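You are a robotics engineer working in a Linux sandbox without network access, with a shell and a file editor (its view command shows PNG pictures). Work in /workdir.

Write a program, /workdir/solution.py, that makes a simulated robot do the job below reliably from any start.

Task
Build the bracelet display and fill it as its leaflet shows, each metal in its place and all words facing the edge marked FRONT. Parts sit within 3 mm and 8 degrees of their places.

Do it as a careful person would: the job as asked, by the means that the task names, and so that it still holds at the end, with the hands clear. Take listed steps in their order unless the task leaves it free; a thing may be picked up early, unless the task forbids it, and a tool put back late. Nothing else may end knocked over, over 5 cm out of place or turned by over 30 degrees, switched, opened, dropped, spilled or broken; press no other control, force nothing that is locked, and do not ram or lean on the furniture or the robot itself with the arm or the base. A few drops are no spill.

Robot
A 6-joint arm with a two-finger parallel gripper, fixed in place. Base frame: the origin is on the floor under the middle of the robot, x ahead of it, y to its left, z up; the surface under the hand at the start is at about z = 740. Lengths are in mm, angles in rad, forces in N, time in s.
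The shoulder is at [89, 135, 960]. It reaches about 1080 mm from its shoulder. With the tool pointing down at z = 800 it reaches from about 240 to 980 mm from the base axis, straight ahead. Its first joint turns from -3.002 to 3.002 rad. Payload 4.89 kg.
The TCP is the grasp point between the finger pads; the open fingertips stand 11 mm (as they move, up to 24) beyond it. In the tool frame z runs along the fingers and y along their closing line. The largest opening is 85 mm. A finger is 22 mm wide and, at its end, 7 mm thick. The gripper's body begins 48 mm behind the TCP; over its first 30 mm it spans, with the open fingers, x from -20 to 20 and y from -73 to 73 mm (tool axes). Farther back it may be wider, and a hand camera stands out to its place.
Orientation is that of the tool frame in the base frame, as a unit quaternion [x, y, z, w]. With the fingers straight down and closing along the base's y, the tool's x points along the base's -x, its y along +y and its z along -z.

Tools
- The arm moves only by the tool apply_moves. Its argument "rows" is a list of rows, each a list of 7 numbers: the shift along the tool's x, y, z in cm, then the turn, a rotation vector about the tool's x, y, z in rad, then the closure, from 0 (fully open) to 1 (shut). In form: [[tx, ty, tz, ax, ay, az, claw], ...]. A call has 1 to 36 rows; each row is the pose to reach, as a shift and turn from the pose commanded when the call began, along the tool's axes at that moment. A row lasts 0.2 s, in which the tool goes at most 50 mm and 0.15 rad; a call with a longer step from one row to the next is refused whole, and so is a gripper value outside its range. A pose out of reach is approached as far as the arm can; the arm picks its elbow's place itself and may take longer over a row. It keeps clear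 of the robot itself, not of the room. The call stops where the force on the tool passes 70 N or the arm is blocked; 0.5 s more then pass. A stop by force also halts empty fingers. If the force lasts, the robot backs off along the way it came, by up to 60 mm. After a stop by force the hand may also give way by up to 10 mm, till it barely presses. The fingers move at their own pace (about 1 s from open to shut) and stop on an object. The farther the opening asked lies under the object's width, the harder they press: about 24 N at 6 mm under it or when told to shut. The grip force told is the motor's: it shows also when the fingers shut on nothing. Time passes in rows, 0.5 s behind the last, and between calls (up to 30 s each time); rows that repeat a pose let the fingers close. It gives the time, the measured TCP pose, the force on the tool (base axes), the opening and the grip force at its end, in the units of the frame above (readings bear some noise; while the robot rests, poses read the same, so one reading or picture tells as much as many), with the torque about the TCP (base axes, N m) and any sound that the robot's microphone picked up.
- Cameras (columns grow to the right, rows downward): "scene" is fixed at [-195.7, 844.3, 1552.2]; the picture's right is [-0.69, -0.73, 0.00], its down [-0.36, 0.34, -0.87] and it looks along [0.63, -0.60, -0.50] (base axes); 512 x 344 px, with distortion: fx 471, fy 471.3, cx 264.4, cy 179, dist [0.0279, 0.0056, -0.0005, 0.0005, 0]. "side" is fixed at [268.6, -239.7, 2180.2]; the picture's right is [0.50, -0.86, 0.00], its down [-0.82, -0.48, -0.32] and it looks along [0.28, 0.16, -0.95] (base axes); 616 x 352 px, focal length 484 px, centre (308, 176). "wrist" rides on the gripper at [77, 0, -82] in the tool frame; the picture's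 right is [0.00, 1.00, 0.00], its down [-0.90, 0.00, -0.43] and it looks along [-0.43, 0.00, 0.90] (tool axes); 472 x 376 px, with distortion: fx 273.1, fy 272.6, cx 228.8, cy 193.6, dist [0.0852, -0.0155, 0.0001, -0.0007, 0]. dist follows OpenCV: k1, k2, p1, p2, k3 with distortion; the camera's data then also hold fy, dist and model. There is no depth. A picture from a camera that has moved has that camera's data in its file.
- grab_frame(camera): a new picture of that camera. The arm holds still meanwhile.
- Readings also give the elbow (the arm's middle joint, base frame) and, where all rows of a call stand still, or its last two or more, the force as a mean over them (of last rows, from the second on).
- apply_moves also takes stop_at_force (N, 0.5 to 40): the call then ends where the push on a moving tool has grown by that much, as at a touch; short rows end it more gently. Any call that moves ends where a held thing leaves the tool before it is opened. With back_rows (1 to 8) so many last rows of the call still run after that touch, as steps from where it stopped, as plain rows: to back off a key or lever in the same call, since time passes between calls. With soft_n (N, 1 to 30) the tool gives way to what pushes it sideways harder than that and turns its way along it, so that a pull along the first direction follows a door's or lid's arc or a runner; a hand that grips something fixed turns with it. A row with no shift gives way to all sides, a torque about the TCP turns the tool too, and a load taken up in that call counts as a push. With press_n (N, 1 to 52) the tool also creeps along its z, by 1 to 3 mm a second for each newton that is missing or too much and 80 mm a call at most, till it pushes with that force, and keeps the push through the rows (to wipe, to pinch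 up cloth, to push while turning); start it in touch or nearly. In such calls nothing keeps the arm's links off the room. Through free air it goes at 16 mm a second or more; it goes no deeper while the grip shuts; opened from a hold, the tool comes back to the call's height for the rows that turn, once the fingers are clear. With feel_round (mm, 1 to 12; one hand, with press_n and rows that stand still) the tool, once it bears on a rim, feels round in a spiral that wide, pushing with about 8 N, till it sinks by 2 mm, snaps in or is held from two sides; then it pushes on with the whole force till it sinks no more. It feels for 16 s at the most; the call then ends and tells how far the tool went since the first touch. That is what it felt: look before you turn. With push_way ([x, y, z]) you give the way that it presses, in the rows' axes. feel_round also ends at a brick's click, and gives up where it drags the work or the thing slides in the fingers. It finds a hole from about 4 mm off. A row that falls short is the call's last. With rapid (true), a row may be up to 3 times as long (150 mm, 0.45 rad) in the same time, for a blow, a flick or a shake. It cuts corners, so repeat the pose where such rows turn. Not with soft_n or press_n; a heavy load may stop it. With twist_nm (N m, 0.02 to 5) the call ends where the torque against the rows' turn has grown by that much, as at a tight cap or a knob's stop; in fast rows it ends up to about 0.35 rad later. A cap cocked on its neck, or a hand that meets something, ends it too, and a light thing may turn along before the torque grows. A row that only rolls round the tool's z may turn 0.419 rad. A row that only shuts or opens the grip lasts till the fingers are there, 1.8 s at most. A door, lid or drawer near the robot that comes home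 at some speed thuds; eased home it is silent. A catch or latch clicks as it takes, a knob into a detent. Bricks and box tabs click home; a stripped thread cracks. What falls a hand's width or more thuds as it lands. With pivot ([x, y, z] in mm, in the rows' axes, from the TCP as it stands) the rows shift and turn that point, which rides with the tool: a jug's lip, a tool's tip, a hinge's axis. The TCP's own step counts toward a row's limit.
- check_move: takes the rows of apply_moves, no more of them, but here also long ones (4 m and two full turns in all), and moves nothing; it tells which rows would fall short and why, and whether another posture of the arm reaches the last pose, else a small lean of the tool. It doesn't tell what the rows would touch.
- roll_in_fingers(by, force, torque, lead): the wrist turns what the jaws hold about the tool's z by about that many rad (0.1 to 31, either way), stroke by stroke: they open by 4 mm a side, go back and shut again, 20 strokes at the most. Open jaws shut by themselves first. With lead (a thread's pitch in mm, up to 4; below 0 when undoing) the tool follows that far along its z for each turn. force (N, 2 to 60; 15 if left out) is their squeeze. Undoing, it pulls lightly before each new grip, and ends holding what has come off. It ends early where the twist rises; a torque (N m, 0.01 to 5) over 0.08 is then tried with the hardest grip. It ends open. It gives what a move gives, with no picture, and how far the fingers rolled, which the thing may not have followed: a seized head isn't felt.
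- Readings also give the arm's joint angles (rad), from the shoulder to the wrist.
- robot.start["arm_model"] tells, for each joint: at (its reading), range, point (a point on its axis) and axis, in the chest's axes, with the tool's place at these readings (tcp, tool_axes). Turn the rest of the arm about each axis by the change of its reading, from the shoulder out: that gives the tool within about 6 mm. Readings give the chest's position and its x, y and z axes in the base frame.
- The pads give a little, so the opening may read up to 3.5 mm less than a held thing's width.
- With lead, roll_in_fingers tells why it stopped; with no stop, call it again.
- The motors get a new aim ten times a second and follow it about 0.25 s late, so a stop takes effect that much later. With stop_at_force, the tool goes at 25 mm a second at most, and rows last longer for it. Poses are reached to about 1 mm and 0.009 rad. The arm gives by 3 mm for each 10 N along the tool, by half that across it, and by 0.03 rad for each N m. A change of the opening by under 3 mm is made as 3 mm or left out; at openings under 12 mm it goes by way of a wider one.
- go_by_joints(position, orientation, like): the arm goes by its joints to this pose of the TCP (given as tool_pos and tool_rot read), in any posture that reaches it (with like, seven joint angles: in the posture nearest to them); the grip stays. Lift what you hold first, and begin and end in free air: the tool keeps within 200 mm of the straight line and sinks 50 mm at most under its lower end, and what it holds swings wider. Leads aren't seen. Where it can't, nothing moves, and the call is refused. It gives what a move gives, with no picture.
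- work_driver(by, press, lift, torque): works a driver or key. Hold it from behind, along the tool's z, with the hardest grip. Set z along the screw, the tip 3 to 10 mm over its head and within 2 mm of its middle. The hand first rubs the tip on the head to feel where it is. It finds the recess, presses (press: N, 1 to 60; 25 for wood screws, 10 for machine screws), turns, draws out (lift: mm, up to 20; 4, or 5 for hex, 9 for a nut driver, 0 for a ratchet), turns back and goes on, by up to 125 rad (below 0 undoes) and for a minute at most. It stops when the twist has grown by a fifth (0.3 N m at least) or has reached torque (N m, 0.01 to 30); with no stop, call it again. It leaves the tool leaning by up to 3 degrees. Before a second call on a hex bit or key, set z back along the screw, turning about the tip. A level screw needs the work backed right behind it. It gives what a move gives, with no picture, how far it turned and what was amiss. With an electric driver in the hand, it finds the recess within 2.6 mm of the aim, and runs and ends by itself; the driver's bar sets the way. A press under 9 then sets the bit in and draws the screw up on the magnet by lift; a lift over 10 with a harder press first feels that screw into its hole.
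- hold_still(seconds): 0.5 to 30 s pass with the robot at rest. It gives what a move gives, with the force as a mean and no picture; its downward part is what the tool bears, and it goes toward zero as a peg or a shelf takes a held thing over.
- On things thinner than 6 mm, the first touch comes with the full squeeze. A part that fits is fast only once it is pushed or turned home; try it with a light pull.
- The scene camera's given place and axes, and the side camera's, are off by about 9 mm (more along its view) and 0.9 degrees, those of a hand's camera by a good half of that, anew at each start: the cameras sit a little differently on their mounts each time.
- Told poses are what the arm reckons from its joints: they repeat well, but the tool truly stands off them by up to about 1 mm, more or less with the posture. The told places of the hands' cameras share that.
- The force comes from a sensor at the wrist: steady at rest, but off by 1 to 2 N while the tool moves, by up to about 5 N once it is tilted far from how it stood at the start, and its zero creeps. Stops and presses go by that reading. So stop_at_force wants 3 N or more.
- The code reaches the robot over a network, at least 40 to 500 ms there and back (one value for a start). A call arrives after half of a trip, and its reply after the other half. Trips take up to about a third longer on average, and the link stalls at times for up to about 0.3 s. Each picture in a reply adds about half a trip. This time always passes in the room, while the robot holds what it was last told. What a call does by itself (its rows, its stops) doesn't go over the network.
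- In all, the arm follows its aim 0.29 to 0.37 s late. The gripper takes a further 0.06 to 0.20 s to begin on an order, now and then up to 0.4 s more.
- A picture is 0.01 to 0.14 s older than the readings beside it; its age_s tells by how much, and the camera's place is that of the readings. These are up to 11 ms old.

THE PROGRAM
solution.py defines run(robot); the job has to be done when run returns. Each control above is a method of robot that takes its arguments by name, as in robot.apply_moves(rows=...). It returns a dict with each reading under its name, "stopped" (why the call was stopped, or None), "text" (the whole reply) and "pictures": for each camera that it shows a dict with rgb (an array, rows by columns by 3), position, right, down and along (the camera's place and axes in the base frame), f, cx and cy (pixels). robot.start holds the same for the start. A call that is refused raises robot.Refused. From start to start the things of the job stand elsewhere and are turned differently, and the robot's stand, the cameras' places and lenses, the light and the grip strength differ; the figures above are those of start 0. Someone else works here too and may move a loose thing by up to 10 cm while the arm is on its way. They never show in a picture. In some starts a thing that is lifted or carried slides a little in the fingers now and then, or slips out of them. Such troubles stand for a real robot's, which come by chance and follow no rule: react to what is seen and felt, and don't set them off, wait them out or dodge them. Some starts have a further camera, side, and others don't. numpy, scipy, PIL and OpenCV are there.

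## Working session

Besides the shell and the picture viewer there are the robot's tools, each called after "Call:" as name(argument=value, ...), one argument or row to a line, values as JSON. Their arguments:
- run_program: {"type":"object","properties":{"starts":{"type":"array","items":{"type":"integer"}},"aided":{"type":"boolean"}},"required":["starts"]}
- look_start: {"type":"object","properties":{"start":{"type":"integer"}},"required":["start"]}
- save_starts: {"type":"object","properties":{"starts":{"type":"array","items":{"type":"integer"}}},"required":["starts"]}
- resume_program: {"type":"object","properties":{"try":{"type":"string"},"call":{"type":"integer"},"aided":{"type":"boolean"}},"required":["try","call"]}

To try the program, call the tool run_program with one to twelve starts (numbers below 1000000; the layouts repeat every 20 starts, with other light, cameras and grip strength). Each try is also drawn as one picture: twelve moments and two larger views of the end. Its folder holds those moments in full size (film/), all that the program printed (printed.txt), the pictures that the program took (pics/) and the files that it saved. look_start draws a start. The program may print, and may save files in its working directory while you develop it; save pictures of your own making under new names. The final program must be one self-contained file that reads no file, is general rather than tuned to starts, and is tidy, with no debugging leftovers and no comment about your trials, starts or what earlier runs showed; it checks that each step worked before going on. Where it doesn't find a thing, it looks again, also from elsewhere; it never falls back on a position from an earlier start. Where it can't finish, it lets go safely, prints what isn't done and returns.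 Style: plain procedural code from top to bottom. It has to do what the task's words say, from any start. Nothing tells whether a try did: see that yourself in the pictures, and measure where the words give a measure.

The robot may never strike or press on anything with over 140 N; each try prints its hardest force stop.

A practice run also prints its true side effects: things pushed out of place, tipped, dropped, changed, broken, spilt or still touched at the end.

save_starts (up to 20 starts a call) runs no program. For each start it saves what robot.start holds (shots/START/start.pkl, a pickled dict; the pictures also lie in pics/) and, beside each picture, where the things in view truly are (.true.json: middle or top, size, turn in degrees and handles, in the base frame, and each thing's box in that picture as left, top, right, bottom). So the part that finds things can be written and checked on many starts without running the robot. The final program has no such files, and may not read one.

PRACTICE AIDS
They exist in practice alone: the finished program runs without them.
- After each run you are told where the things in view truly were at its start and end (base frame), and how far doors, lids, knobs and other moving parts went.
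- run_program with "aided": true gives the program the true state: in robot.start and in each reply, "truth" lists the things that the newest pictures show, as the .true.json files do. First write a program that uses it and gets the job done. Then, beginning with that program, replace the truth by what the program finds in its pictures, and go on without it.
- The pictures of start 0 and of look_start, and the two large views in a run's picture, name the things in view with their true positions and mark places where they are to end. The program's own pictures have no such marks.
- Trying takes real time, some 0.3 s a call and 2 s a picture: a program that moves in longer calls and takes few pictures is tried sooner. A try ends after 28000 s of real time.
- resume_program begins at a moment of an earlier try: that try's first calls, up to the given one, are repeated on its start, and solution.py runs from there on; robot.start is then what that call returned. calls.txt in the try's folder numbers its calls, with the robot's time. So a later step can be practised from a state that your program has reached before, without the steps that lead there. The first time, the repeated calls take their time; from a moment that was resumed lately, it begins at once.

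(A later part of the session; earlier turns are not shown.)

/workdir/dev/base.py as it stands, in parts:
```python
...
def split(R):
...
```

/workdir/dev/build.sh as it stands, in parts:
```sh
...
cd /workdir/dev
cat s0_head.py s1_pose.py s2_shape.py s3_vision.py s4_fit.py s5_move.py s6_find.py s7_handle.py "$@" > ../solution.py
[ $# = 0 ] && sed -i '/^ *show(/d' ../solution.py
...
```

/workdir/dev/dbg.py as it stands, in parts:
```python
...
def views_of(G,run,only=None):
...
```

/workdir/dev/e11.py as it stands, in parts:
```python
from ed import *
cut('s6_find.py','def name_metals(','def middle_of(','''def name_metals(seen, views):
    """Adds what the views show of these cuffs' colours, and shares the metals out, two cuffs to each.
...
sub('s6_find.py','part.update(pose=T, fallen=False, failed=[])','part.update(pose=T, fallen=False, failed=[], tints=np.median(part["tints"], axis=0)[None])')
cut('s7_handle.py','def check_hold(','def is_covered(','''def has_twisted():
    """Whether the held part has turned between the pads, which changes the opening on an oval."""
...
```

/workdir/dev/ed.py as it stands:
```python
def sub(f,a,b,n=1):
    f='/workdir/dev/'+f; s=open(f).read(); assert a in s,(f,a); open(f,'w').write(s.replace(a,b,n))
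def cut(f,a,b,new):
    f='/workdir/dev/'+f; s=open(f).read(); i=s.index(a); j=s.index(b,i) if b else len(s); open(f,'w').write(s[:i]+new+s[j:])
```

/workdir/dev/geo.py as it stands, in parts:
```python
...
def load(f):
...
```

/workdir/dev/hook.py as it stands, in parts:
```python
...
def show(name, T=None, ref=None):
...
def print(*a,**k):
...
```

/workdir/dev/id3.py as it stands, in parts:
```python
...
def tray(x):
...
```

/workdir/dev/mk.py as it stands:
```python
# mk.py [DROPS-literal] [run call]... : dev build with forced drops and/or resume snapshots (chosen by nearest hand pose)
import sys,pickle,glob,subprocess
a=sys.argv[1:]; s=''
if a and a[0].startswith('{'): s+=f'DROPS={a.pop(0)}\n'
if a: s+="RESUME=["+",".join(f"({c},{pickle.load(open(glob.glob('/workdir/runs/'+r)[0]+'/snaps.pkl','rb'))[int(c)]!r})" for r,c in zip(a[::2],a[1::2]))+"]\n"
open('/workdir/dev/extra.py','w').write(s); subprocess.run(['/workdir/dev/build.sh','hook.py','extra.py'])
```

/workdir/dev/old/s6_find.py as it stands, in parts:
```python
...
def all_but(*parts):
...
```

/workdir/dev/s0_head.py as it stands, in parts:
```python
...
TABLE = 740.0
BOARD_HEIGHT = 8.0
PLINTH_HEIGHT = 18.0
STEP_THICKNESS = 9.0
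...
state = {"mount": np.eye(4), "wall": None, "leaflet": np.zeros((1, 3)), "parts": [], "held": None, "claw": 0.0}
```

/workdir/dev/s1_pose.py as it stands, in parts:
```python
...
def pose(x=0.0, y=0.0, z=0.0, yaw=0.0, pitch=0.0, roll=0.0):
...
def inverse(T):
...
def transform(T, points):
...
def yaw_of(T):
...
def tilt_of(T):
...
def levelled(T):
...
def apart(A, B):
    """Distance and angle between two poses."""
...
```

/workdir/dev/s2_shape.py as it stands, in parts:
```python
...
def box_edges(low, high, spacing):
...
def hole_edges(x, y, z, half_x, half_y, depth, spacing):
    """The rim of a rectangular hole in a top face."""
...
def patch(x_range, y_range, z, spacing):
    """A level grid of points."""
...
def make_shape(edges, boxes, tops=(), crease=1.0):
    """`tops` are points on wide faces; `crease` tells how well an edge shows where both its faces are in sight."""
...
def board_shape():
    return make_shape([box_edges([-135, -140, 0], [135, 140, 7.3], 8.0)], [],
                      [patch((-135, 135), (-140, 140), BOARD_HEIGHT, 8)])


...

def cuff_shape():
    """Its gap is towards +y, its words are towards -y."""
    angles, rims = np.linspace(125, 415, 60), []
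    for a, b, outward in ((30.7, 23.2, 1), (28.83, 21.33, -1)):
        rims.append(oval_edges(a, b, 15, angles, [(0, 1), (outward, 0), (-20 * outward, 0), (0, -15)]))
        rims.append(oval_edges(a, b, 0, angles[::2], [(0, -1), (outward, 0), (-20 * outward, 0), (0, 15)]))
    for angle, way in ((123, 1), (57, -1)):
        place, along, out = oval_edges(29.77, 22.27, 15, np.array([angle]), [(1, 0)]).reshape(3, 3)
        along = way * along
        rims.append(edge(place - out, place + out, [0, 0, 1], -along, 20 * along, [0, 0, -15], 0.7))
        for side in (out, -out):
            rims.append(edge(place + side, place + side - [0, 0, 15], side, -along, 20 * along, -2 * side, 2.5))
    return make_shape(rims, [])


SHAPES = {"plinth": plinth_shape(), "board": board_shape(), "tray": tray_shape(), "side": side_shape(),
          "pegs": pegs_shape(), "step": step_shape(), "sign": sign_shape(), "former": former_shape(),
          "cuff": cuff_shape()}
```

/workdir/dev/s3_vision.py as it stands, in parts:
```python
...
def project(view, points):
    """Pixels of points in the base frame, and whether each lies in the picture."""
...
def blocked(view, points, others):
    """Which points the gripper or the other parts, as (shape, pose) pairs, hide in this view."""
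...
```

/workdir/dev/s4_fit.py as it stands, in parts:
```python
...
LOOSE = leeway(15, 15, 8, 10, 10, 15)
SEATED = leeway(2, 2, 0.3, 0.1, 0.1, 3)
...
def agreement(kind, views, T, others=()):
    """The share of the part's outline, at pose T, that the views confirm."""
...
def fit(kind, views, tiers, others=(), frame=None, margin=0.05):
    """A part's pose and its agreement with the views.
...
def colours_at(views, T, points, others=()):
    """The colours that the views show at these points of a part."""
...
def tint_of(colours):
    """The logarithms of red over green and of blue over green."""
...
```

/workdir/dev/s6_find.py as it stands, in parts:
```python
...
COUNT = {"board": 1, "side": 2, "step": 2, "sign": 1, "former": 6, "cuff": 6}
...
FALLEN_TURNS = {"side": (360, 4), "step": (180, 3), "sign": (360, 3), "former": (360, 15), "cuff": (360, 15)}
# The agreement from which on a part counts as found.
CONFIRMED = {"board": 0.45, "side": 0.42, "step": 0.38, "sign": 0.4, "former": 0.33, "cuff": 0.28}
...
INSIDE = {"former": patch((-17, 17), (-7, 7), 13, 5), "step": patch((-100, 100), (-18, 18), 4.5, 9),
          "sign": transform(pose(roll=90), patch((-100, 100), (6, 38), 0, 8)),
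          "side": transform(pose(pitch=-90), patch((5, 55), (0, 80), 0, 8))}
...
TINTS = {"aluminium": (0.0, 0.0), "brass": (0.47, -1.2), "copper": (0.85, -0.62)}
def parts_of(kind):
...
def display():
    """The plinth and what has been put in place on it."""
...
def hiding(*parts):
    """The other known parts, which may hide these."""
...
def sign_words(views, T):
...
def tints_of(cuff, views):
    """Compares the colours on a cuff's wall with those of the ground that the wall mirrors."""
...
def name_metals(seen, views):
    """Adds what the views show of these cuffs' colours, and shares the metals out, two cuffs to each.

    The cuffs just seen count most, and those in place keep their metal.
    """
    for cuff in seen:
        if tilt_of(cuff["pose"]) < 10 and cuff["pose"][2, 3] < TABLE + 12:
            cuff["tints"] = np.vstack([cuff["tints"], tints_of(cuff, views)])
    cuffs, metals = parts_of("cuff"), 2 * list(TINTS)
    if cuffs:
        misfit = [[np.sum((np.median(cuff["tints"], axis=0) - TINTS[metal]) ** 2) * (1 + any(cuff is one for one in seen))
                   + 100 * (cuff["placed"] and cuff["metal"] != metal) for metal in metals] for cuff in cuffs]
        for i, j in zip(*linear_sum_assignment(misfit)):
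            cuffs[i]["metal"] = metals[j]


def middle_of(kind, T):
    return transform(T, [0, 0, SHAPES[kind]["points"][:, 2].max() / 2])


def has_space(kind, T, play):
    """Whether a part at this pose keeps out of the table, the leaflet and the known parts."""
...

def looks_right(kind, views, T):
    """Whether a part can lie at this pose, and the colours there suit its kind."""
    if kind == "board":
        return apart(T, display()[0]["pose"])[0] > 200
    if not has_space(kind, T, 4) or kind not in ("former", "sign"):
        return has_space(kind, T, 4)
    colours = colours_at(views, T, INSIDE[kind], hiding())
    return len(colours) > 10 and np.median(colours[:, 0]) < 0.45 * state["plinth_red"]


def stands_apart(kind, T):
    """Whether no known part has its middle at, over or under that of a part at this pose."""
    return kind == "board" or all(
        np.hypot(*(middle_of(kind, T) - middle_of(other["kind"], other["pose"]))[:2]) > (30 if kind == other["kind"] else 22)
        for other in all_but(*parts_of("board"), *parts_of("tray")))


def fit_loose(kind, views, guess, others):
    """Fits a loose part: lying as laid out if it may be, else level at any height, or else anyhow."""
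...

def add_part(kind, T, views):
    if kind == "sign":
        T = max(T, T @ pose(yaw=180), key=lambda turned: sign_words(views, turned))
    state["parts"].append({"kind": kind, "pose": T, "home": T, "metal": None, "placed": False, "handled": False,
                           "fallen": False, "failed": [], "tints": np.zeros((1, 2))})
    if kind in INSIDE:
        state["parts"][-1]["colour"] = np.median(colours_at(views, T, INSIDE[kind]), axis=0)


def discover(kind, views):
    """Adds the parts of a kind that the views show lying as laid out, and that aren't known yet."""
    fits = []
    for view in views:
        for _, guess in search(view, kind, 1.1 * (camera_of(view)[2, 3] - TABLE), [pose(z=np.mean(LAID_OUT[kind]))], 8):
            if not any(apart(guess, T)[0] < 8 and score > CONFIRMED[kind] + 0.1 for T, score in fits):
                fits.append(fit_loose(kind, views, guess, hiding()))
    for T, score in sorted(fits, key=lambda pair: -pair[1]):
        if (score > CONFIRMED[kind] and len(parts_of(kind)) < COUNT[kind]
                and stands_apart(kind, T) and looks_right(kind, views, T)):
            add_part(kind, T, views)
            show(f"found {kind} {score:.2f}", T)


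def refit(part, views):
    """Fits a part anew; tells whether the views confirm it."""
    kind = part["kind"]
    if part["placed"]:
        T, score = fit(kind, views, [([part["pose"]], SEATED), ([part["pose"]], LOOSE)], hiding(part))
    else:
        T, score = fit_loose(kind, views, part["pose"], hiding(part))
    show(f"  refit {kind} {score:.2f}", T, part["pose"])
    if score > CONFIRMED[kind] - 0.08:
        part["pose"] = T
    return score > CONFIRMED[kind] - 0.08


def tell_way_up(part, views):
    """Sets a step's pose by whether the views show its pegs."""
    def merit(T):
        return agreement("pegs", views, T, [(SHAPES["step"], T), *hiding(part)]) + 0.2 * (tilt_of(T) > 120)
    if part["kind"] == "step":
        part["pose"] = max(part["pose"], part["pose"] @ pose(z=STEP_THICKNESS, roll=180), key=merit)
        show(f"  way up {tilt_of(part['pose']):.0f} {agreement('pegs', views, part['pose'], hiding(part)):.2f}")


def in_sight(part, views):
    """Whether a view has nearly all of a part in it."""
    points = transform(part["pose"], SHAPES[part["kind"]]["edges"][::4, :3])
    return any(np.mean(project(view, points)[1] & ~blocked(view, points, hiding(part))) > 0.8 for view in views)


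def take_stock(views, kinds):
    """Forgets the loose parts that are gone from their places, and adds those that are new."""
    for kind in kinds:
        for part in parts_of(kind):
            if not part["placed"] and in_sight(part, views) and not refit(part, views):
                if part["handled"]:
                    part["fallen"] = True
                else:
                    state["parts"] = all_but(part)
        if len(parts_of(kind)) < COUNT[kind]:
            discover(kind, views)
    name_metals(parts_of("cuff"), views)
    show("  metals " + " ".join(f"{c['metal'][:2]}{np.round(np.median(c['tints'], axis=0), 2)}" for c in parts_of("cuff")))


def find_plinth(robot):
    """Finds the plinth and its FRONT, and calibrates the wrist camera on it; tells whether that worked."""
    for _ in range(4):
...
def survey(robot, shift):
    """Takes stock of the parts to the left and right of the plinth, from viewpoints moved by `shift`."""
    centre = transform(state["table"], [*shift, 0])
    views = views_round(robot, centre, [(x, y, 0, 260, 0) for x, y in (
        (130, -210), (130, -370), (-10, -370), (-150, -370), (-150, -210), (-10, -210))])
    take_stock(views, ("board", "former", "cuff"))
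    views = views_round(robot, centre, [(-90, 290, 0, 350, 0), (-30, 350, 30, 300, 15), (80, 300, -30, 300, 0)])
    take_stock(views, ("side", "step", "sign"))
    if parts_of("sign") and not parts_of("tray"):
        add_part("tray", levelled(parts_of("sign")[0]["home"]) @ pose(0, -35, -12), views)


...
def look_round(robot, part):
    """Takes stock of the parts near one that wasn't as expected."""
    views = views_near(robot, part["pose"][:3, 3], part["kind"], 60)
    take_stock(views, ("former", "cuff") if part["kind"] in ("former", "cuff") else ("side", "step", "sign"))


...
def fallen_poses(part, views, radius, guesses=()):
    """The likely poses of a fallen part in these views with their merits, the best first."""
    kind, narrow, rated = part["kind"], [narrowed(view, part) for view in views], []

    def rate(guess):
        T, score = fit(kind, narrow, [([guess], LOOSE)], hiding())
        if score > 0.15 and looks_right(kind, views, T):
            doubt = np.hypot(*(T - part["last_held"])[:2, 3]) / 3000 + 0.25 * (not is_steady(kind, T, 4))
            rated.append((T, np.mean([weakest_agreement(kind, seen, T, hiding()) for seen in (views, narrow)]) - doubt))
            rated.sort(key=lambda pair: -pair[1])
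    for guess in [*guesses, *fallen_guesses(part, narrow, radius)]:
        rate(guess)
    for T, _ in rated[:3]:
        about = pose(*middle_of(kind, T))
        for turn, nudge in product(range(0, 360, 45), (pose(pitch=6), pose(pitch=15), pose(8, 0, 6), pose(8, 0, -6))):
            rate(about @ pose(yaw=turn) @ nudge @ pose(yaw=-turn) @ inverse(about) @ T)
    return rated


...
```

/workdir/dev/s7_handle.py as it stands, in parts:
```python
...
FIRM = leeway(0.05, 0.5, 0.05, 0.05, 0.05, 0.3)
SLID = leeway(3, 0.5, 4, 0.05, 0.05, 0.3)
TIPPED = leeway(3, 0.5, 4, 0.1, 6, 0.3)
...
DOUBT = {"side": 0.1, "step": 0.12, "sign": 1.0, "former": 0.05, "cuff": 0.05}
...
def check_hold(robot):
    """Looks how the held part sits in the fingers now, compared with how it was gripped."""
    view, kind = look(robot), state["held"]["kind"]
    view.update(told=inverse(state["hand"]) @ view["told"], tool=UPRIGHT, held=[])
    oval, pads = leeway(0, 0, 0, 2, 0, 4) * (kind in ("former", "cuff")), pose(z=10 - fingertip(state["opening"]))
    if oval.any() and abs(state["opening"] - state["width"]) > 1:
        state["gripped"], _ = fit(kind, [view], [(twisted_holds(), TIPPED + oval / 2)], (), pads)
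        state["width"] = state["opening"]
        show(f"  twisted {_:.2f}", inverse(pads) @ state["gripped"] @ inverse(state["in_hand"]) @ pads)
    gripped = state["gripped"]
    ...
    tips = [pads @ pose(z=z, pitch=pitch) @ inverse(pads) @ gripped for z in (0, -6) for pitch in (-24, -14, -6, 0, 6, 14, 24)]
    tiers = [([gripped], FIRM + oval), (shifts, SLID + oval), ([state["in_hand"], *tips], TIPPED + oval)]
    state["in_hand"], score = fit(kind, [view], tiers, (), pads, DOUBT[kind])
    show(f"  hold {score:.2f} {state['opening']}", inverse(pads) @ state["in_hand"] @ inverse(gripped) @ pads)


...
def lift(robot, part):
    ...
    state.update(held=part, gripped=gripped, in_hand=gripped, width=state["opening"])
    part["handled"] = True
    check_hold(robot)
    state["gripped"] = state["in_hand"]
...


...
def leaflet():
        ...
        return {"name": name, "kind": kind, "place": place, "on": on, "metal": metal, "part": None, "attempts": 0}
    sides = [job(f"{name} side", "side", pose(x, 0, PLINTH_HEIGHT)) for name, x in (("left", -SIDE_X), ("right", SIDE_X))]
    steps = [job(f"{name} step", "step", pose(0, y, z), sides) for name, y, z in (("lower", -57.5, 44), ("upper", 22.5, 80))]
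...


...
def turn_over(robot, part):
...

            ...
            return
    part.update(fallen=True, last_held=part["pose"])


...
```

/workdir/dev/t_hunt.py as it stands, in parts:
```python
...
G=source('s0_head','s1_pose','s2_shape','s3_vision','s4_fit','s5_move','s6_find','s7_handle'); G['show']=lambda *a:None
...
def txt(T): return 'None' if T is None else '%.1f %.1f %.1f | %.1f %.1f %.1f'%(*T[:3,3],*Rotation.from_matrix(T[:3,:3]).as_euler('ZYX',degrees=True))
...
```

```bash
cd /workdir/runs; cat > ../dev/t_down.py <<'E'
import glob,re,sys,collections,numpy as np
K=collections.defaultdict(list)
for f in sorted(sum((glob.glob('/workdir/runs/'+r+'/dbg.txt') for r in sys.argv[2:]),[])):
    job='';o=[]
    for l in open(f):
        t=l.split('] ',1)[-1].strip(); n=[float(x) for x in re.findall(r'-?\d+\.\d+',t)]
        if t.startswith('=='): w=t.split(); job='sign' if w[1]=='sign' else w[2] if w[2] in('former','cuff') else w[1]+' '+w[2]; o=[]
        if t.startswith('down'): o.append(n[-6:-3])
        if t.startswith('placed True') and o: K[job].append((f[14:25],o,n))
for k,v in K.items():
    P=np.array([x[2] for x in v]); print(k,len(v),'first try',sum(len(x[1])==1 for x in v),'max',max(len(x[1]) for x in v),'mean',P.mean(0).round(2)[:4],'sd',P.std(0).round(2)[:4])
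    if sys.argv[1] in k:
        for r,o,n in v: print('   ',r,o,'->',n[:2],n[3])
E
python3 ../dev/t_down.py side '02[0125]*' '019*'
```

```text
right side 22 first try 12 max 4 mean [ 0.21  0.32 -0.22 -0.05] sd [0.41 0.6  0.28 0.29]
    019_start10 [[0.3, 0.5, -0.4]] -> [0.3, -0.5] -0.4
    019_start7/ [[-0.4, 0.1, 1.6]] -> [-0.4, 1.5] 0.1
    020_start21 [[-0.9, -0.1, 12.6], [-0.5, 0.0, 12.4], [-1.0, 0.1, 12.4], [0.9, 0.2, -0.6]] -> [-0.2, 0.9] 0.0
    020_start22 [[0.1, -0.2, 11.2], [0.1, 0.1, 0.1]] -> [0.6, 0.1] 0.3
    020_start23 [[0.4, -0.4, 9.7], [0.6, -0.0, 10.4], [-0.0, -0.4, -0.4]] -> [0.1, 0.8] -0.4
    020_start24 [[0.5, -0.2, 0.1]] -> [0.1, 1.1] 0.6
    020_start27 [[0.4, -0.2, 0.0]] -> [0.7, 0.7] 0.3
    020_start28 [[-0.1, -0.8, -0.2]] -> [0.6, -0.6] -0.2
    021_start0/ [[0.3, -0.6, 0.6]] -> [0.6, -0.4] -0.1
    021_start3/ [[-0.3, -0.8, -0.0]] -> [-0.4, -0.2] 0.0
    021_start5/ [[-0.1, 0.6, -0.1]] -> [0.5, 0.3] -0.3
    021_start6/ [[0.4, -0.3, 10.5], [-0.2, -0.6, 11.9], [-0.1, 0.3, 0.3]] -> [-0.5, 0.6] 0.2
    022_start11 [[0.6, -0.2, -0.2]] -> [-0.0, 0.6] 0.4
    022_start12 [[0.3, -0.7, 10.5], [-0.0, -0.1, -0.3]] -> [-0.2, 0.4] -0.1
    022_start16 [[1.0, -0.7, -0.2]] -> [0.7, 0.0] 0.0
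    022_start9/ [[0.6, 0.4, 11.1], [0.3, -0.0, -0.7]] -> [0.5, 0.5] -0.1
    025_start25 [[0.7, -0.2, 11.1], [0.6, 0.5, 11.0], [0.2, -0.6, 11.5], [1.3, 0.2, -0.3]] -> [-0.1, 1.4] -0.1
    025_start26 [[-0.1, 0.3, 10.7], [-0.1, 0.1, -0.3]] -> [-0.3, 0.5] 0.1
    025_start29 [[-0.4, 0.2, 12.0], [0.6, -0.1, 10.9], [-0.0, -0.3, -0.2]] -> [0.7, 0.1] -0.2
    025_start30 [[0.1, 0.1, -0.1]] -> [0.7, 0.1] -0.4
    025_start31 [[0.4, 0.4, 10.9], [0.5, 0.2, 0.2]] -> [0.3, -0.5] -0.4
    025_start32 [[-0.0, 0.2, 0.1]] -> [0.3, -0.4] -0.5
left side 22 first try 20 max 4 mean [-0.13  0.28 -0.24  0.  ] sd [0.51 0.55 0.21 0.19]
    019_start10 [[-0.3, 0.2, 0.1]] -> [0.6, 0.4] -0.1
    019_start7/ [[0.4, -0.1, -0.2]] -> [0.2, 0.0] 0.0
    020_start21 [[0.5, -0.2, -0.5]] -> [-0.7, 0.3] 0.1
    020_start22 [[0.1, -0.2, 12.1], [0.6, -0.1, 11.1], [0.2, -0.2, 11.9], [0.9, -0.1, 1.4]] -> [0.5, 1.6] -0.2
    020_start23 [[0.1, -0.3, -0.4]] -> [-0.2, -0.7] -0.1
    020_start24 [[0.0, 0.1, -0.1]] -> [-0.8, 0.6] -0.2
    020_start27 [[0.2, 0.4, -0.4]] -> [-0.8, -0.3] 0.3
    020_start28 [[-0.3, -0.2, 1.0]] -> [-0.0, -0.2] 0.3
    021_start0/ [[-0.1, 0.2, 0.2]] -> [-0.1, -0.4] -0.1
    021_start3/ [[-0.0, 0.1, 0.2]] -> [-0.9, 0.3] 0.1
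    021_start5/ [[0.6, 0.4, 0.2]] -> [-0.1, 0.2] -0.2
    021_start6/ [[0.1, 0.1, 10.8], [0.8, 0.1, -0.1]] -> [-0.5, 0.7] 0.2
    022_start11 [[0.0, 0.4, -0.0]] -> [-0.6, -0.3] 0.1
    022_start12 [[0.8, 0.4, -0.1]] -> [-0.3, 0.0] -0.1
    022_start16 [[0.3, -0.3, 0.1]] -> [0.7, 0.1] -0.2
    022_start9/ [[0.3, 0.5, -0.3]] -> [-0.1, 0.9] -0.1
    025_start25 [[-0.4, 0.1, -0.3]] -> [-0.4, 0.4] 0.4
    025_start26 [[0.6, 0.2, -0.3]] -> [-0.8, 0.3] 0.2
    025_start29 [[0.5, 0.7, 0.0]] -> [0.2, 1.1] 0.1
    025_start30 [[0.7, -0.4, -0.3]] -> [0.6, 1.2] -0.2
    025_start31 [[-0.3, 0.3, 0.4]] -> [-0.1, -0.1] -0.3
    025_start32 [[0.1, -0.2, 0.5]] -> [0.7, 0.1] -0.0
lower step 16 first try 15 max 3 mean [ 0.24  0.08 -0.14  0.09] sd [0.54 0.44 0.17 0.15]
upper step 16 first try 15 max 2 mean [ 0.18  0.07 -0.23 -0.01] sd [0.63 0.49 0.49 0.25]
former 81 first try 77 max 3 mean [ 0.22  0.06 -0.03  0.06] sd [0.61 0.56 0.26 0.39]
cuff 58 first try 57 max 4 mean [0.4  0.04 0.32 0.04] sd [0.69 0.72 0.43 1.3 ]
sign 9 first try 8 max 2 mean [-0.13  0.07  0.29  0.04] sd [0.37 0.58 0.47 0.16]
```

```bash
cd /workdir/dev; export OMP_NUM_THREADS=1 OPENBLAS_NUM_THREADS=1; mkdir -p old/ctx7; cp s?_*.py old/ctx7/; python3 - <<'E'
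from dbg import *
for s in range(20):
    T={}
    for f in glob.glob(f'/workdir/shots/{s}/pics/*.true.json'):
        for t in json.load(open(f))['things']: T.setdefault(t['name'],t)
    if s==0: print(list(T))
    p=[t for n,t in T.items() if 'plinth' in n][0]; b=np.degrees(np.arctan2(p['centre'][1],p['centre'][0]))
    sd=[t for n,t in T.items() if 'side' in n][0]; c,sn=np.cos(np.radians(b)),np.sin(np.radians(b)); d=np.array(sd['centre'][:2])-p['centre'][:2]
    print(s,'side yaw rel %.0f at %.0f %.0f'%((sd['yaw']-b+180)%360-180,d@[c,sn],d@[-sn,c]),end=' | ')
E
```

```text
['display plinth', 'stepped side', 'cuff former', 'aluminium wide cuff', 'brass wide cuff', 'display step', 'copper wide cuff']
0 side yaw rel -7 at 83 324 | 1 side yaw rel 1 at 90 346 | 2 side yaw rel 8 at 21 347 | 3 side yaw rel 8 at 89 342 | 4 side yaw rel -1 at 141 307 | 5 side yaw rel 0 at 134 291 | 6 side yaw rel 4 at 50 303 | 7 side yaw rel -3 at 125 336 | 8 side yaw rel -0 at 79 292 | 9 side yaw rel 9 at 84 332 | 10 side yaw rel 11 at 112 349 | 11 side yaw rel 13 at 24 356 | 12 side yaw rel 15 at 53 360 | 13 side yaw rel 5 at 65 311 | 14 side yaw rel 3 at 82 297 | 15 side yaw rel 5 at 95 312 | 16 side yaw rel 9 at 68 294 | 17 side yaw rel 23 at 77 316 | 18 side yaw rel -7 at 113 304 | 19 side yaw rel -7 at 160 281 | 
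```

```bash
cd /workdir/dev; cat > e12.py <<'E'
from ed import *
sub('s2_shape.py','''    return make_shape([box_edges([-135, -140, 0], [135, 140, 7.3], 8.0)], [],
                      [patch((-135, 135), (-140, 140), BOARD_HEIGHT, 8)])''','''    body = [-135, -140, 0], [135, 140, 7.3]
    return make_shape([box_edges(*body, 8.0)], [body], [patch((-135, 135), (-140, 140), BOARD_HEIGHT, 8)])''')
sub('s2_shape.py','''def cuff_shape():''','''def socket_shape():
    """The hole in a former's underside."""
    return make_shape([hole_edges(0, 0, 0, 8.8, 4.35, 8, 1.0) * np.tile([1, 1, -1], 6)], [])


def cuff_shape():''')
sub('s2_shape.py','''          "cuff": cuff_shape()}''','''          "socket": socket_shape(), "cuff": cuff_shape()}''')
cut('s6_find.py','def looks_right','def stands_apart','''def looks_right(kind, views, T):
    """Whether a part can lie at this pose, and the colours there suit its kind: a former is dark, the sign isn't wooden."""
    if kind == "board":
        return apart(T, display()[0]["pose"])[0] > 200
    if kind in ("former", "sign"):
        colours = colours_at(views, T, INSIDE[kind], hiding())
        if len(colours) < 10:
            return False
        colour = np.median(colours, axis=0)
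        if colour[0] > 0.45 * state["plinth_red"] and (kind == "former" or tint_of(colour)[0] > state["table_tint"][0] + 0.35):
            return False
    return has_space(kind, T, 4)


''')
sub('s6_find.py','''def add_part(kind, T, views):''','''def nudged(kind, T):
    """Poses that are tipped or shifted a little from this one, to all sides."""
    about = pose(*middle_of(kind, T))
    return [about @ pose(yaw=turn) @ nudge @ pose(yaw=-turn) @ inverse(about) @ T
            for turn in range(0, 360, 45) for nudge in (pose(pitch=6), pose(z=3, pitch=15), pose(8, 0, 6), pose(8, 0, -6))]


def add_part(kind, T, views):''')
sub('s6_find.py','''        if (score > CONFIRMED[kind] and len(parts_of(kind)) < COUNT[kind]
                and stands_apart(kind, T) and looks_right(kind, views, T)):''','''        blank = kind == "sign" and max(sign_words(views, T @ pose(yaw=yaw)) for yaw in (0, 180)) < 0.45
        if (score > CONFIRMED[kind] and len(parts_of(kind)) < COUNT[kind]
                and not blank and stands_apart(kind, T) and looks_right(kind, views, T)):''')
sub('s6_find.py','''        T, score = fit_loose(kind, views, part["pose"], hiding(part))
''','''        T, score = fit_loose(kind, views, part["pose"], hiding(part))
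        if score < 0.45:
            leaning, better = fit(kind, views, [(nudged(kind, T), LOOSE)], hiding(part))
            if better > max(score, CONFIRMED[kind]) + 0.08:
                T, score = leaning, better
''')
cut('s6_find.py','def tell_way_up','def take_stock','''def tell_way_up(part, views):
    """Sets which way up a part is: a step by its pegs, a former by its socket and bevel, a cuff by how it was held."""
    kind, others = part["kind"], hiding(part)

    def merit(T):
        around = [(SHAPES[kind], T), *others]
        if kind == "step":
            return agreement("pegs", views, T, around) + 0.2 * (tilt_of(T) > 120)
        if kind == "former":
            return agreement(kind, views, T, others) + 0.3 * agreement("socket", views, T, around) + 0.08 * (tilt_of(T) < 60)
        return -tilt_of(T) - apart(T, part["last_held"])[1] / 2
    if kind in FLIPS:
        part["pose"] = max(part["pose"], fit(kind, views, [([part["pose"] @ FLIPS[kind]], LOOSE)], others)[0], key=merit)
        show(f"  way up {tilt_of(part['pose']):.0f} {merit(part['pose']):.2f} {merit(part['pose'] @ FLIPS[kind]):.2f}")


def in_sight(part, views):
    """Whether the views together show nearly all of a part."""
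    points = transform(part["pose"], SHAPES[part["kind"]]["edges"][::4, :3])
    return np.any([project(view, points)[1] & ~blocked(view, points, hiding(part)) for view in views], axis=0).mean() > 0.8


def follow_tray(views):
    """Keeps track of the tray by the sign that stands in it."""
    guesses = [levelled(sign["pose"]) @ pose(0, -35, -12) for sign in parts_of("sign") if not sign["handled"]]
    if guesses:
        guesses += [tray["pose"] for tray in parts_of("tray")]
        state["parts"] = all_but(*parts_of("tray"))
        add_part("tray", fit("tray", views, [(guesses, SEATED)], hiding())[0], views)


''')
sub('s6_find.py','''# The agreement from which on''','''# The turns that put a part upside down where it is.
FLIPS = {"step": pose(z=STEP_THICKNESS, roll=180), "former": pose(z=21.6, roll=180), "cuff": pose(z=15, pitch=180)}
# The agreement from which on''')
sub('s6_find.py','''    name_metals(parts_of("cuff"), views)
''','''    name_metals(parts_of("cuff"), views)
    if "sign" in kinds:
        follow_tray(views)
''')
sub('s6_find.py','''    if parts_of("sign") and not parts_of("tray"):
        add_part("tray", levelled(parts_of("sign")[0]["home"]) @ pose(0, -35, -12), views)
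''','')
sub('s6_find.py','''take_stock(views, ("former", "cuff") if part''','''take_stock(views, ("board", "former", "cuff") if part''')
cut('s6_find.py','''    for T, _ in rated[:3]:''','''    return rated''','''    for guess in [near for T, _ in rated[:3] for near in nudged(kind, T)]:
        rate(guess)
''')
sub('s6_find.py','''"pose": T, "home": T,''','''"pose": T, "home": T, "last_held": T,''')
sub('s6_find.py','''"placed": False, "handled": False,
                           "fallen"''','''"placed": False,
                           "handled": False, "fallen"''')
sub('s7_handle.py','''    part["handled"] = True
''','''    if not part["handled"]:
        part.update(handled=True, home=part["pose"])
''')
sub('s7_handle.py','''part.update(fallen=True, last_held''','''part.update(fallen=part["handled"], last_held''')
cut('s7_handle.py','''    tiers = [([gripped], FIRM + oval)''','''    show(f"  hold''','''    T, score = fit(kind, [view], [([gripped], FIRM + oval), (shifts, SLID + oval)], (), pads, DOUBT[kind])
    tipped, better = fit(kind, [view], [([state["in_hand"], *tips], TIPPED + oval)], (), pads)
    believed = better > score + DOUBT[kind] * (1 + apart(tipped, state["in_hand"])[1] / 15)
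    state["in_hand"] = tipped if believed else T
''')
sub('s7_handle.py','hold {score:.2f}','hold {better if believed else score:.2f}')
sub('s7_handle.py','pose(x, 0, PLINTH_HEIGHT)) for name','pose(x, 0.4, PLINTH_HEIGHT)) for name')
E
python3 e12.py
cat > t_e12.py <<'E'
from t_hunt import *
G['show']=lambda n,T=None,r=None: print('   ',n,txt(T))
import warnings; warnings.simplefilter('ignore')
def at(run,a,b,k=None):
    L=views_of(G,'/workdir/runs/'+run,list(range(a,b+1))); state.clear(); state.update(L[k or b]['state']); [p.setdefault('last_held',p['pose']) for p in state['parts']]; return L[a:b+1]
V=at('025_start31',194,195); p=min(parts_of('cuff'),key=lambda p:np.hypot(*(p['pose'][:2,3]-[746,15]))); t=time.time(); refit(p,V); print(time.time()-t)
V=at('025_start31',10,15); t=time.time(); take_stock(V,('board','former','cuff')); print(time.time()-t); take_stock(V,('board','cuff'))
V=at('025_start25',16,18); take_stock(V,('side','step','sign')); print(txt(parts_of('tray')[0]['pose']))
for run,idx in (('025_start29',[(118,121),(139,140),(151,152)]),('025_start30',[(162,165),(178,181),(195,196)])):
    for a,b in idx:
        V=at(run,a,b,b+1); tell_way_up([p for p in parts_of('former') if p['handled'] and not p['placed']][0],V)
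E
export OMP_NUM_THREADS=1 OPENBLAS_NUM_THREADS=1; python3 t_e12.py
```

```text
      refit cuff 0.38 748.3 15.5 744.4 | -23.2 -13.4 10.1
1.5960266590118408
    found board 0.61 782.0 180.2 739.7 | 135.0 -0.0 0.0
    found former 0.85 928.7 219.2 747.9 | 68.2 -0.0 -0.0
    found former 0.83 871.5 273.7 747.9 | 105.0 0.0 -0.0
    found former 0.83 870.1 141.0 747.8 | 134.7 0.0 -0.0
    found former 0.83 806.5 204.5 747.8 | 135.1 0.0 -0.0
    found former 0.82 795.3 345.8 747.9 | 137.5 0.0 -0.0
    found former 0.81 721.7 293.6 747.9 | 168.7 -0.0 0.0
    found cuff 0.60 707.5 105.6 748.0 | -45.1 0.0 -0.0
    found cuff 0.58 637.6 208.2 748.0 | 121.8 0.0 -0.0
    found cuff 0.57 849.1 64.6 748.1 | -113.8 0.0 -0.0
    found cuff 0.56 737.2 149.4 748.1 | 134.8 0.0 -0.0
    found cuff 0.39 746.0 15.7 740.1 | -18.0 0.0 0.0
    found cuff 0.38 639.0 34.6 740.0 | 26.2 -0.0 -0.0
      metals br[ 0.47 -0.93] al[0.01 0.02] co[ 0.96 -0.27] br[ 0.46 -0.97] co[ 0.48 -0.08] al[0.07 0.03] None
27.337397813796997
      refit board 0.71 782.0 180.2 739.7 | 135.0 -0.0 0.0
      refit cuff 0.60 707.5 105.6 748.0 | -45.2 0.0 -0.0
      refit cuff 0.58 637.6 208.2 748.0 | 121.9 0.0 -0.0
      refit cuff 0.58 848.9 64.5 748.1 | -114.1 -0.0 -0.0
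      refit cuff 0.56 737.2 149.4 748.1 | 134.9 0.0 -0.0
      refit cuff 0.55 747.4 18.2 747.5 | -27.2 -6.3 17.9
      refit cuff 0.69 637.2 35.3 740.0 | 23.8 -0.0 -0.0
      metals br[ 0.47 -0.93] al[0.01 0.01] co[ 0.96 -0.27] br[ 0.46 -0.97] co[ 0.48 -0.08] al[0.01 0.03] None
    found side 0.57 372.3 776.0 763.9 | 44.9 -0.0 0.0
    found side 0.51 402.0 805.4 763.9 | 45.1 -0.0 0.0
    found step 0.57 236.8 639.6 757.9 | 135.0 -0.0 -0.0
    found step 0.57 293.3 696.1 758.0 | 135.0 -0.0 -0.0
    found sign 0.71 339.5 742.3 750.8 | 134.9 0.1 0.7
      metals br[ 0.44 -0.95] co[ 0.98 -0.51] br[ 0.48 -1.19] al[-0.03 -0.  ] al[-0.02  0.05] co[ 1.01 -0.5 ] None
314.4 717.5 738.9 | -45.1 -0.0 0.0
      way up 1 0.92 0.84 None
      way up 91 0.88 0.28 None
      way up 179 1.10 0.84 None
      way up 1 0.88 0.84 None
      way up 90 0.74 0.29 None
      way up 180 1.06 0.87 None
```

```bash
cd /workdir/dev; cat > e13.py <<'E'
from ed import *
cut('s6_find.py','''        if score < 0.45:
            leaning''','''    show(f"  refit''','''        while score < 0.48:
            near, better = fit(kind, views, [(nudged(kind, T), LOOSE)], hiding(part))
            if better < max(score, CONFIRMED[kind]) + 0.07:
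                break
            T, score = fit_loose(kind, views, near, hiding(part))[0], better
''')
sub('s6_find.py','''            add_part(kind, T, views)
            show(f"found''','''            add_part(kind, T, views)
            refit(state["parts"][-1], views)
            show(f"found''')
s=open('s6_find.py').read(); i=s.index('def discover'); j=s.index('def refit'); k=s.index('def tell_way_up')
open('s6_find.py','w').write(s[:i]+s[j:k]+s[i:j]+s[k:])
sub('s6_find.py','''    guesses = [levelled(sign["pose"]) @ pose(0, -35, -12) for sign in parts_of("sign") if not sign["handled"]]''',
'''    guesses = [pose(*sign["pose"][:2, 3], TABLE, yaw_of(sign["pose"])) @ pose(y=-35)
               for sign in parts_of("sign") if not sign["handled"]]''')
cut('s6_find.py','''    for cuff in seen:''','def middle_of','''    def misfit(cuff, metal):
        weight = min(len(cuff["tints"]) / 20, 1) * (1 + any(cuff is one for one in seen))
        return (weight * np.sum((np.median(cuff["tints"], axis=0) - TINTS[metal]) ** 2)
                + 100 * (cuff["placed"] and cuff["metal"] != metal))
    for cuff in seen:
        if tilt_of(cuff["pose"]) < 25 and cuff["pose"][2, 3] < TABLE + 14:
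            cuff["tints"] = np.vstack([cuff["tints"], tints_of(cuff, views)])
    cuffs, metals = parts_of("cuff"), 2 * list(TINTS)
    if cuffs:
        for i, j in zip(*linear_sum_assignment([[misfit(cuff, metal) for metal in metals] for cuff in cuffs])):
            cuffs[i]["metal"] = metals[j]


''')
E
python3 e13.py; export OMP_NUM_THREADS=1 OPENBLAS_NUM_THREADS=1; python3 t_e12.py | grep -v former; python3 mk.py '{10:(0,60),12:(0,100),14:(0,120),15:(60,200)}'
```

```text
      refit cuff 0.70 746.7 18.4 749.0 | -29.8 -5.7 20.1
3.1343014240264893
      refit board 0.60 782.0 180.2 739.7 | 135.0 -0.0 0.0
    found board 0.61 782.0 180.2 739.7 | 135.0 -0.0 0.0
      refit cuff 0.60 707.5 105.6 748.0 | -45.2 0.0 -0.0
    found cuff 0.60 707.5 105.6 748.0 | -45.1 0.0 -0.0
      refit cuff 0.58 637.6 208.2 748.0 | 121.9 0.0 -0.0
    found cuff 0.58 637.6 208.2 748.0 | 121.8 0.0 -0.0
      refit cuff 0.58 848.9 64.5 748.1 | -114.1 -0.0 -0.0
    found cuff 0.57 849.1 64.6 748.1 | -113.8 0.0 -0.0
      refit cuff 0.56 737.2 149.4 748.1 | 134.9 0.0 -0.0
    found cuff 0.56 737.2 149.4 748.1 | 134.8 0.0 -0.0
      refit cuff 0.55 747.0 18.7 748.6 | -28.6 -6.2 19.5
    found cuff 0.39 746.0 15.7 740.1 | -18.0 0.0 0.0
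      refit cuff 0.69 637.2 35.3 740.0 | 23.8 -0.0 -0.0
    found cuff 0.38 639.0 34.6 740.0 | 26.2 -0.0 -0.0
      metals br[ 0.47 -0.92] al[0.01 0.01] co[ 0.96 -0.27] br[ 0.46 -0.97] co[ 0.92 -0.37] al[-0.02  0.01] None
31.911665678024292
      refit board 0.71 782.0 180.2 739.7 | 135.0 -0.0 0.0
      refit cuff 0.60 707.5 105.6 748.0 | -45.2 0.0 -0.0
      refit cuff 0.58 637.6 208.2 748.0 | 121.9 0.0 -0.0
      refit cuff 0.58 848.9 64.5 748.1 | -114.2 -0.0 -0.0
      refit cuff 0.56 737.2 149.4 748.1 | 134.9 0.0 -0.0
      refit cuff 0.62 747.0 18.8 748.7 | -28.8 -6.1 19.6
      refit cuff 0.70 637.1 35.4 740.0 | 24.2 -0.0 -0.0
      metals br[ 0.47 -0.92] al[0.01 0.01] co[ 0.96 -0.27] br[ 0.46 -0.97] co[ 0.92 -0.38] al[-0.02  0.01] None
      refit side 0.56 372.3 776.0 763.9 | 44.9 -0.0 0.0
    found side 0.57 372.3 776.0 763.9 | 44.9 -0.0 0.0
      refit side 0.61 401.9 805.4 763.9 | 45.1 -0.0 0.0
    found side 0.51 402.0 805.4 763.9 | 45.1 -0.0 0.0
      refit step 0.57 236.8 639.6 757.9 | 135.0 -0.0 -0.0
    found step 0.57 236.8 639.6 757.9 | 135.0 -0.0 -0.0
      refit step 0.57 293.3 696.1 758.0 | 135.0 -0.0 -0.0
    found step 0.57 293.3 696.1 758.0 | 135.0 -0.0 -0.0
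      refit sign 0.71 339.5 742.3 750.8 | -45.1 -0.1 -0.7
    found sign 0.71 339.5 742.3 750.8 | 134.9 0.1 0.7
      metals br[ 0.44 -0.95] co[ 0.98 -0.51] br[ 0.48 -1.19] al[-0.03 -0.  ] al[-0.02  0.05] co[ 1.01 -0.5 ] None
314.1 717.2 739.8 | -45.1 -0.0 -0.0
      way up 1 0.92 0.84 None
      way up 91 0.88 0.28 None
      way up 179 1.10 0.84 None
      way up 1 0.88 0.84 None
      way up 90 0.74 0.29 None
      way up 180 1.06 0.87 None
1925 ../solution.py
```

Call:
run_program(
  starts=[33,34,35,36],
  aided=true,
)

```text
start 33: the program ran to its end; ended at 2346 s after 1328 calls; force stops 0; side effects: none; picture: runs/026_start33/film.png
truly, at the start (base frame, mm): display plinth middle [556.0, 460.0, 749.0], turned -39.0 degrees; stepped side middle [408.0, 741.0, 815.0], turned 45.0 degrees; cuff former middle [723.0, 356.0, 761.0], turned -118.0 degrees; aluminium wide cuff middle [571.0, 120.0, 747.0], turned 160.0 degrees; stepped side middle [438.0, 770.0, 815.0], turned 45.0 degrees; cuff former middle [779.0, 298.0, 761.0], turned 97.0 degrees; brass wide cuff middle [706.0, 175.0, 755.0], turned -45.0 degrees; cuff former middle [870.0, 212.0, 761.0], turned -45.0 degrees; cuff former middle [960.0, 222.0, 758.0], turned -173.0 degrees; display step middle [329.0, 661.0, 766.0], turned -45.0 degrees; cuff former middle [792.0, 389.0, 761.0], turned -45.0 degrees; copper wide cuff middle [819.0, 161.0, 755.0], turned -45.0 degrees; display step middle [272.0, 605.0, 766.0], turned -45.0 degrees; cuff former middle [856.0, 325.0, 761.0], turned -45.0 degrees; aluminium wide cuff middle [666.0, 240.0, 755.0], turned 66.0 degrees; brass wide cuff middle [755.0, 225.0, 755.0], turned -45.0 degrees
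truly, at the end (base frame, mm): display plinth middle [557.0, 460.0, 749.0], turned -39.0 degrees; stepped side middle [644.0, 389.0, 809.0], turned -40.0 degrees; cuff former middle [570.0, 478.0, 842.0], turned 141.0 degrees; aluminium wide cuff middle [465.0, 458.0, 800.0], turned -39.0 degrees; stepped side middle [469.0, 532.0, 809.0], turned -40.0 degrees; cuff former middle [466.0, 459.0, 806.0], turned -39.0 degrees; brass wide cuff middle [622.0, 432.0, 836.0], turned -39.0 degrees; cuff former middle [518.0, 520.0, 842.0], turned 140.0 degrees; cuff former middle [623.0, 434.0, 842.0], turned -39.0 degrees; display step middle [571.0, 477.0, 828.0], turned 141.0 degrees; cuff former middle [519.0, 416.0, 806.0], turned 140.0 degrees; copper wide cuff middle [570.0, 372.0, 800.0], turned -41.0 degrees; display step middle [519.0, 416.0, 792.0], turned 141.0 degrees; cuff former middle [572.0, 373.0, 806.0], turned 141.0 degrees; aluminium wide cuff middle [569.0, 476.0, 836.0], turned -39.0 degrees; brass wide cuff middle [518.0, 415.0, 800.0], turned 139.0 degrees
The display is built and filled.
cpu 598

start 34: the program ran to its end; ended at 2504 s after 1325 calls; force stops 0; side effects: none; picture: runs/026_start34/film.png
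truly, at the start (base frame, mm): display plinth middle [488.0, 460.0, 749.0], turned -45.0 degrees; stepped side middle [344.0, 732.0, 815.0], turned 46.0 degrees; cuff former middle [672.0, 339.0, 761.0], turned -45.0 degrees; aluminium wide cuff middle [534.0, 247.0, 754.0], turned 16.0 degrees; stepped side middle [373.0, 763.0, 815.0], turned 46.0 degrees; cuff former middle [735.0, 276.0, 761.0], turned -45.0 degrees; brass wide cuff middle [513.0, 117.0, 747.0], turned 94.0 degrees; cuff former middle [799.0, 212.0, 761.0], turned -45.0 degrees; cuff former middle [872.0, 279.0, 761.0], turned 67.0 degrees; display step middle [267.0, 651.0, 766.0], turned -44.0 degrees; cuff former middle [710.0, 406.0, 761.0], turned -150.0 degrees; copper wide cuff middle [748.0, 161.0, 755.0], turned -45.0 degrees; display step middle [212.0, 593.0, 766.0], turned -44.0 degrees; cuff former middle [785.0, 325.0, 761.0], turned -45.0 degrees; aluminium wide cuff middle [590.0, 316.0, 755.0], turned -146.0 degrees; brass wide cuff middle [684.0, 225.0, 755.0], turned -45.0 degrees
truly, at the end (base frame, mm): display plinth middle [488.0, 460.0, 749.0], turned -45.0 degrees; stepped side middle [569.0, 380.0, 809.0], turned -45.0 degrees; cuff former middle [496.0, 372.0, 806.0], turned 135.0 degrees; aluminium wide cuff middle [503.0, 472.0, 836.0], turned -50.0 degrees; stepped side middle [408.0, 540.0, 809.0], turned -45.0 degrees; cuff former middle [456.0, 523.0, 842.0], turned 135.0 degrees; brass wide cuff middle [551.0, 426.0, 836.0], turned -44.0 degrees; cuff former middle [398.0, 468.0, 806.0], turned 136.0 degrees; cuff former middle [505.0, 475.0, 842.0], turned -45.0 degrees; display step middle [505.0, 475.0, 828.0], turned 135.0 degrees; cuff former middle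 [553.0, 427.0, 842.0], turned 135.0 degrees; copper wide cuff middle [455.0, 523.0, 836.0], turned -48.0 degrees; display step middle [447.0, 420.0, 792.0], turned 135.0 degrees; cuff former middle [447.0, 420.0, 806.0], turned 136.0 degrees; aluminium wide cuff middle [398.0, 466.0, 800.0], turned -41.0 degrees; brass wide cuff middle [445.0, 419.0, 800.0], turned 135.0 degrees
The display is built and filled.
cpu 539

start 35: the program ran to its end; ended at 2674 s after 1237 calls; force stops 0; side effects: none; picture: runs/026_start35/film.png
truly, at the start (base frame, mm): display plinth middle [661.0, -20.0, 749.0], turned -94.0 degrees; stepped side middle [765.0, 289.0, 815.0], turned 3.0 degrees; cuff former middle [721.0, -211.0, 761.0], turned -27.0 degrees; aluminium wide cuff middle [460.0, -399.0, 747.0], turned 149.0 degrees; stepped side middle [807.0, 291.0, 815.0], turned 3.0 degrees; cuff former middle [707.0, -291.0, 761.0], turned -81.0 degrees; brass wide cuff middle [573.0, -325.0, 755.0], turned -90.0 degrees; cuff former middle [715.0, -415.0, 761.0], turned -90.0 degrees; cuff former middle [804.0, -407.0, 761.0], turned 147.0 degrees; display step middle [653.0, 282.0, 766.0], turned -87.0 degrees; cuff former middle [809.0, -199.0, 761.0], turned -75.0 degrees; copper wide cuff middle [623.0, -432.0, 755.0], turned -170.0 degrees; display step middle [573.0, 278.0, 766.0], turned -87.0 degrees; cuff former middle [778.0, -302.0, 761.0], turned -171.0 degrees; aluminium wide cuff middle [582.0, -212.0, 755.0], turned 144.0 degrees; brass wide cuff middle [643.0, -325.0, 755.0], turned -90.0 degrees
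truly, at the end (base frame, mm): display plinth middle [661.0, -20.0, 749.0], turned -94.0 degrees; stepped side middle [654.0, -133.0, 809.0], turned -94.0 degrees; cuff former middle [679.0, -91.0, 842.0], turned -93.0 degrees; aluminium wide cuff middle [683.0, -22.0, 836.0], turned -93.0 degrees; stepped side middle [670.0, 92.0, 809.0], turned -94.0 degrees; cuff former middle [604.0, -17.0, 806.0], turned 86.0 degrees; brass wide cuff middle [602.0, -18.0, 800.0], turned -92.0 degrees; cuff former middle [684.0, -22.0, 842.0], turned 87.0 degrees; cuff former middle [609.0, 51.0, 806.0], turned 87.0 degrees; display step middle [684.0, -23.0, 828.0], turned 86.0 degrees; cuff former middle [690.0, 45.0, 842.0], turned 86.0 degrees; copper wide cuff middle [598.0, -85.0, 800.0], turned 87.0 degrees; display step middle [604.0, -17.0, 792.0], turned 86.0 degrees; cuff former middle [600.0, -85.0, 806.0], turned 87.0 degrees; aluminium wide cuff middle [607.0, 50.0, 800.0], turned 88.0 degrees; brass wide cuff middle [678.0, -91.0, 836.0], turned -92.0 degrees
The cuff slipped out of the fingers.
The display is built and filled.
cpu 602

start 36: the program ran to its end; ended at 2899 s after 1465 calls; force stops 0; side effects: none; picture: runs/026_start36/film.png
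truly, at the start (base frame, mm): display plinth middle [520.0, 416.0, 749.0], turned -130.0 degrees; stepped side middle [389.0, 688.0, 815.0], turned 48.0 degrees; cuff former middle [723.0, 296.0, 761.0], turned -45.0 degrees; aluminium wide cuff middle [547.0, 184.0, 752.0], turned -155.0 degrees; stepped side middle [417.0, 719.0, 815.0], turned 48.0 degrees; cuff former middle [771.0, 240.0, 761.0], turned -45.0 degrees; brass wide cuff middle [670.0, 140.0, 755.0], turned -45.0 degrees; cuff former middle [834.0, 177.0, 761.0], turned -45.0 degrees; cuff former middle [922.0, 231.0, 761.0], turned -80.0 degrees; display step middle [314.0, 605.0, 766.0], turned -42.0 degrees; cuff former middle [740.0, 377.0, 761.0], turned -34.0 degrees; copper wide cuff middle [783.0, 126.0, 755.0], turned -45.0 degrees; display step middle [261.0, 545.0, 766.0], turned -42.0 degrees; cuff former middle [829.0, 346.0, 759.0], turned 66.0 degrees; aluminium wide cuff middle [656.0, 253.0, 755.0], turned -45.0 degrees; brass wide cuff middle [720.0, 189.0, 755.0], turned -45.0 degrees
truly, at the end (base frame, mm): display plinth middle [520.0, 416.0, 749.0], turned -130.0 degrees; stepped side middle [448.0, 329.0, 809.0], turned -131.0 degrees; cuff former middle [580.0, 452.0, 842.0], turned -131.0 degrees; aluminium wide cuff middle [535.0, 401.0, 836.0], turned -130.0 degrees; stepped side middle [594.0, 502.0, 809.0], turned -130.0 degrees; cuff former middle [521.0, 504.0, 806.0], turned -129.0 degrees; brass wide cuff middle [476.0, 454.0, 800.0], turned -129.0 degrees; cuff former middle [537.0, 400.0, 842.0], turned -130.0 degrees; cuff former middle [433.0, 400.0, 806.0], turned -130.0 degrees; display step middle [537.0, 400.0, 828.0], turned -130.0 degrees; cuff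 former middle [477.0, 453.0, 806.0], turned -130.0 degrees; copper wide cuff middle [432.0, 401.0, 800.0], turned 52.0 degrees; display step middle [477.0, 452.0, 792.0], turned -130.0 degrees; cuff former middle [493.0, 348.0, 842.0], turned 49.0 degrees; aluminium wide cuff middle [520.0, 506.0, 800.0], turned 49.0 degrees; brass wide cuff middle [492.0, 349.0, 836.0], turned -126.0 degrees
The display is built and filled.
cpu 1190
```

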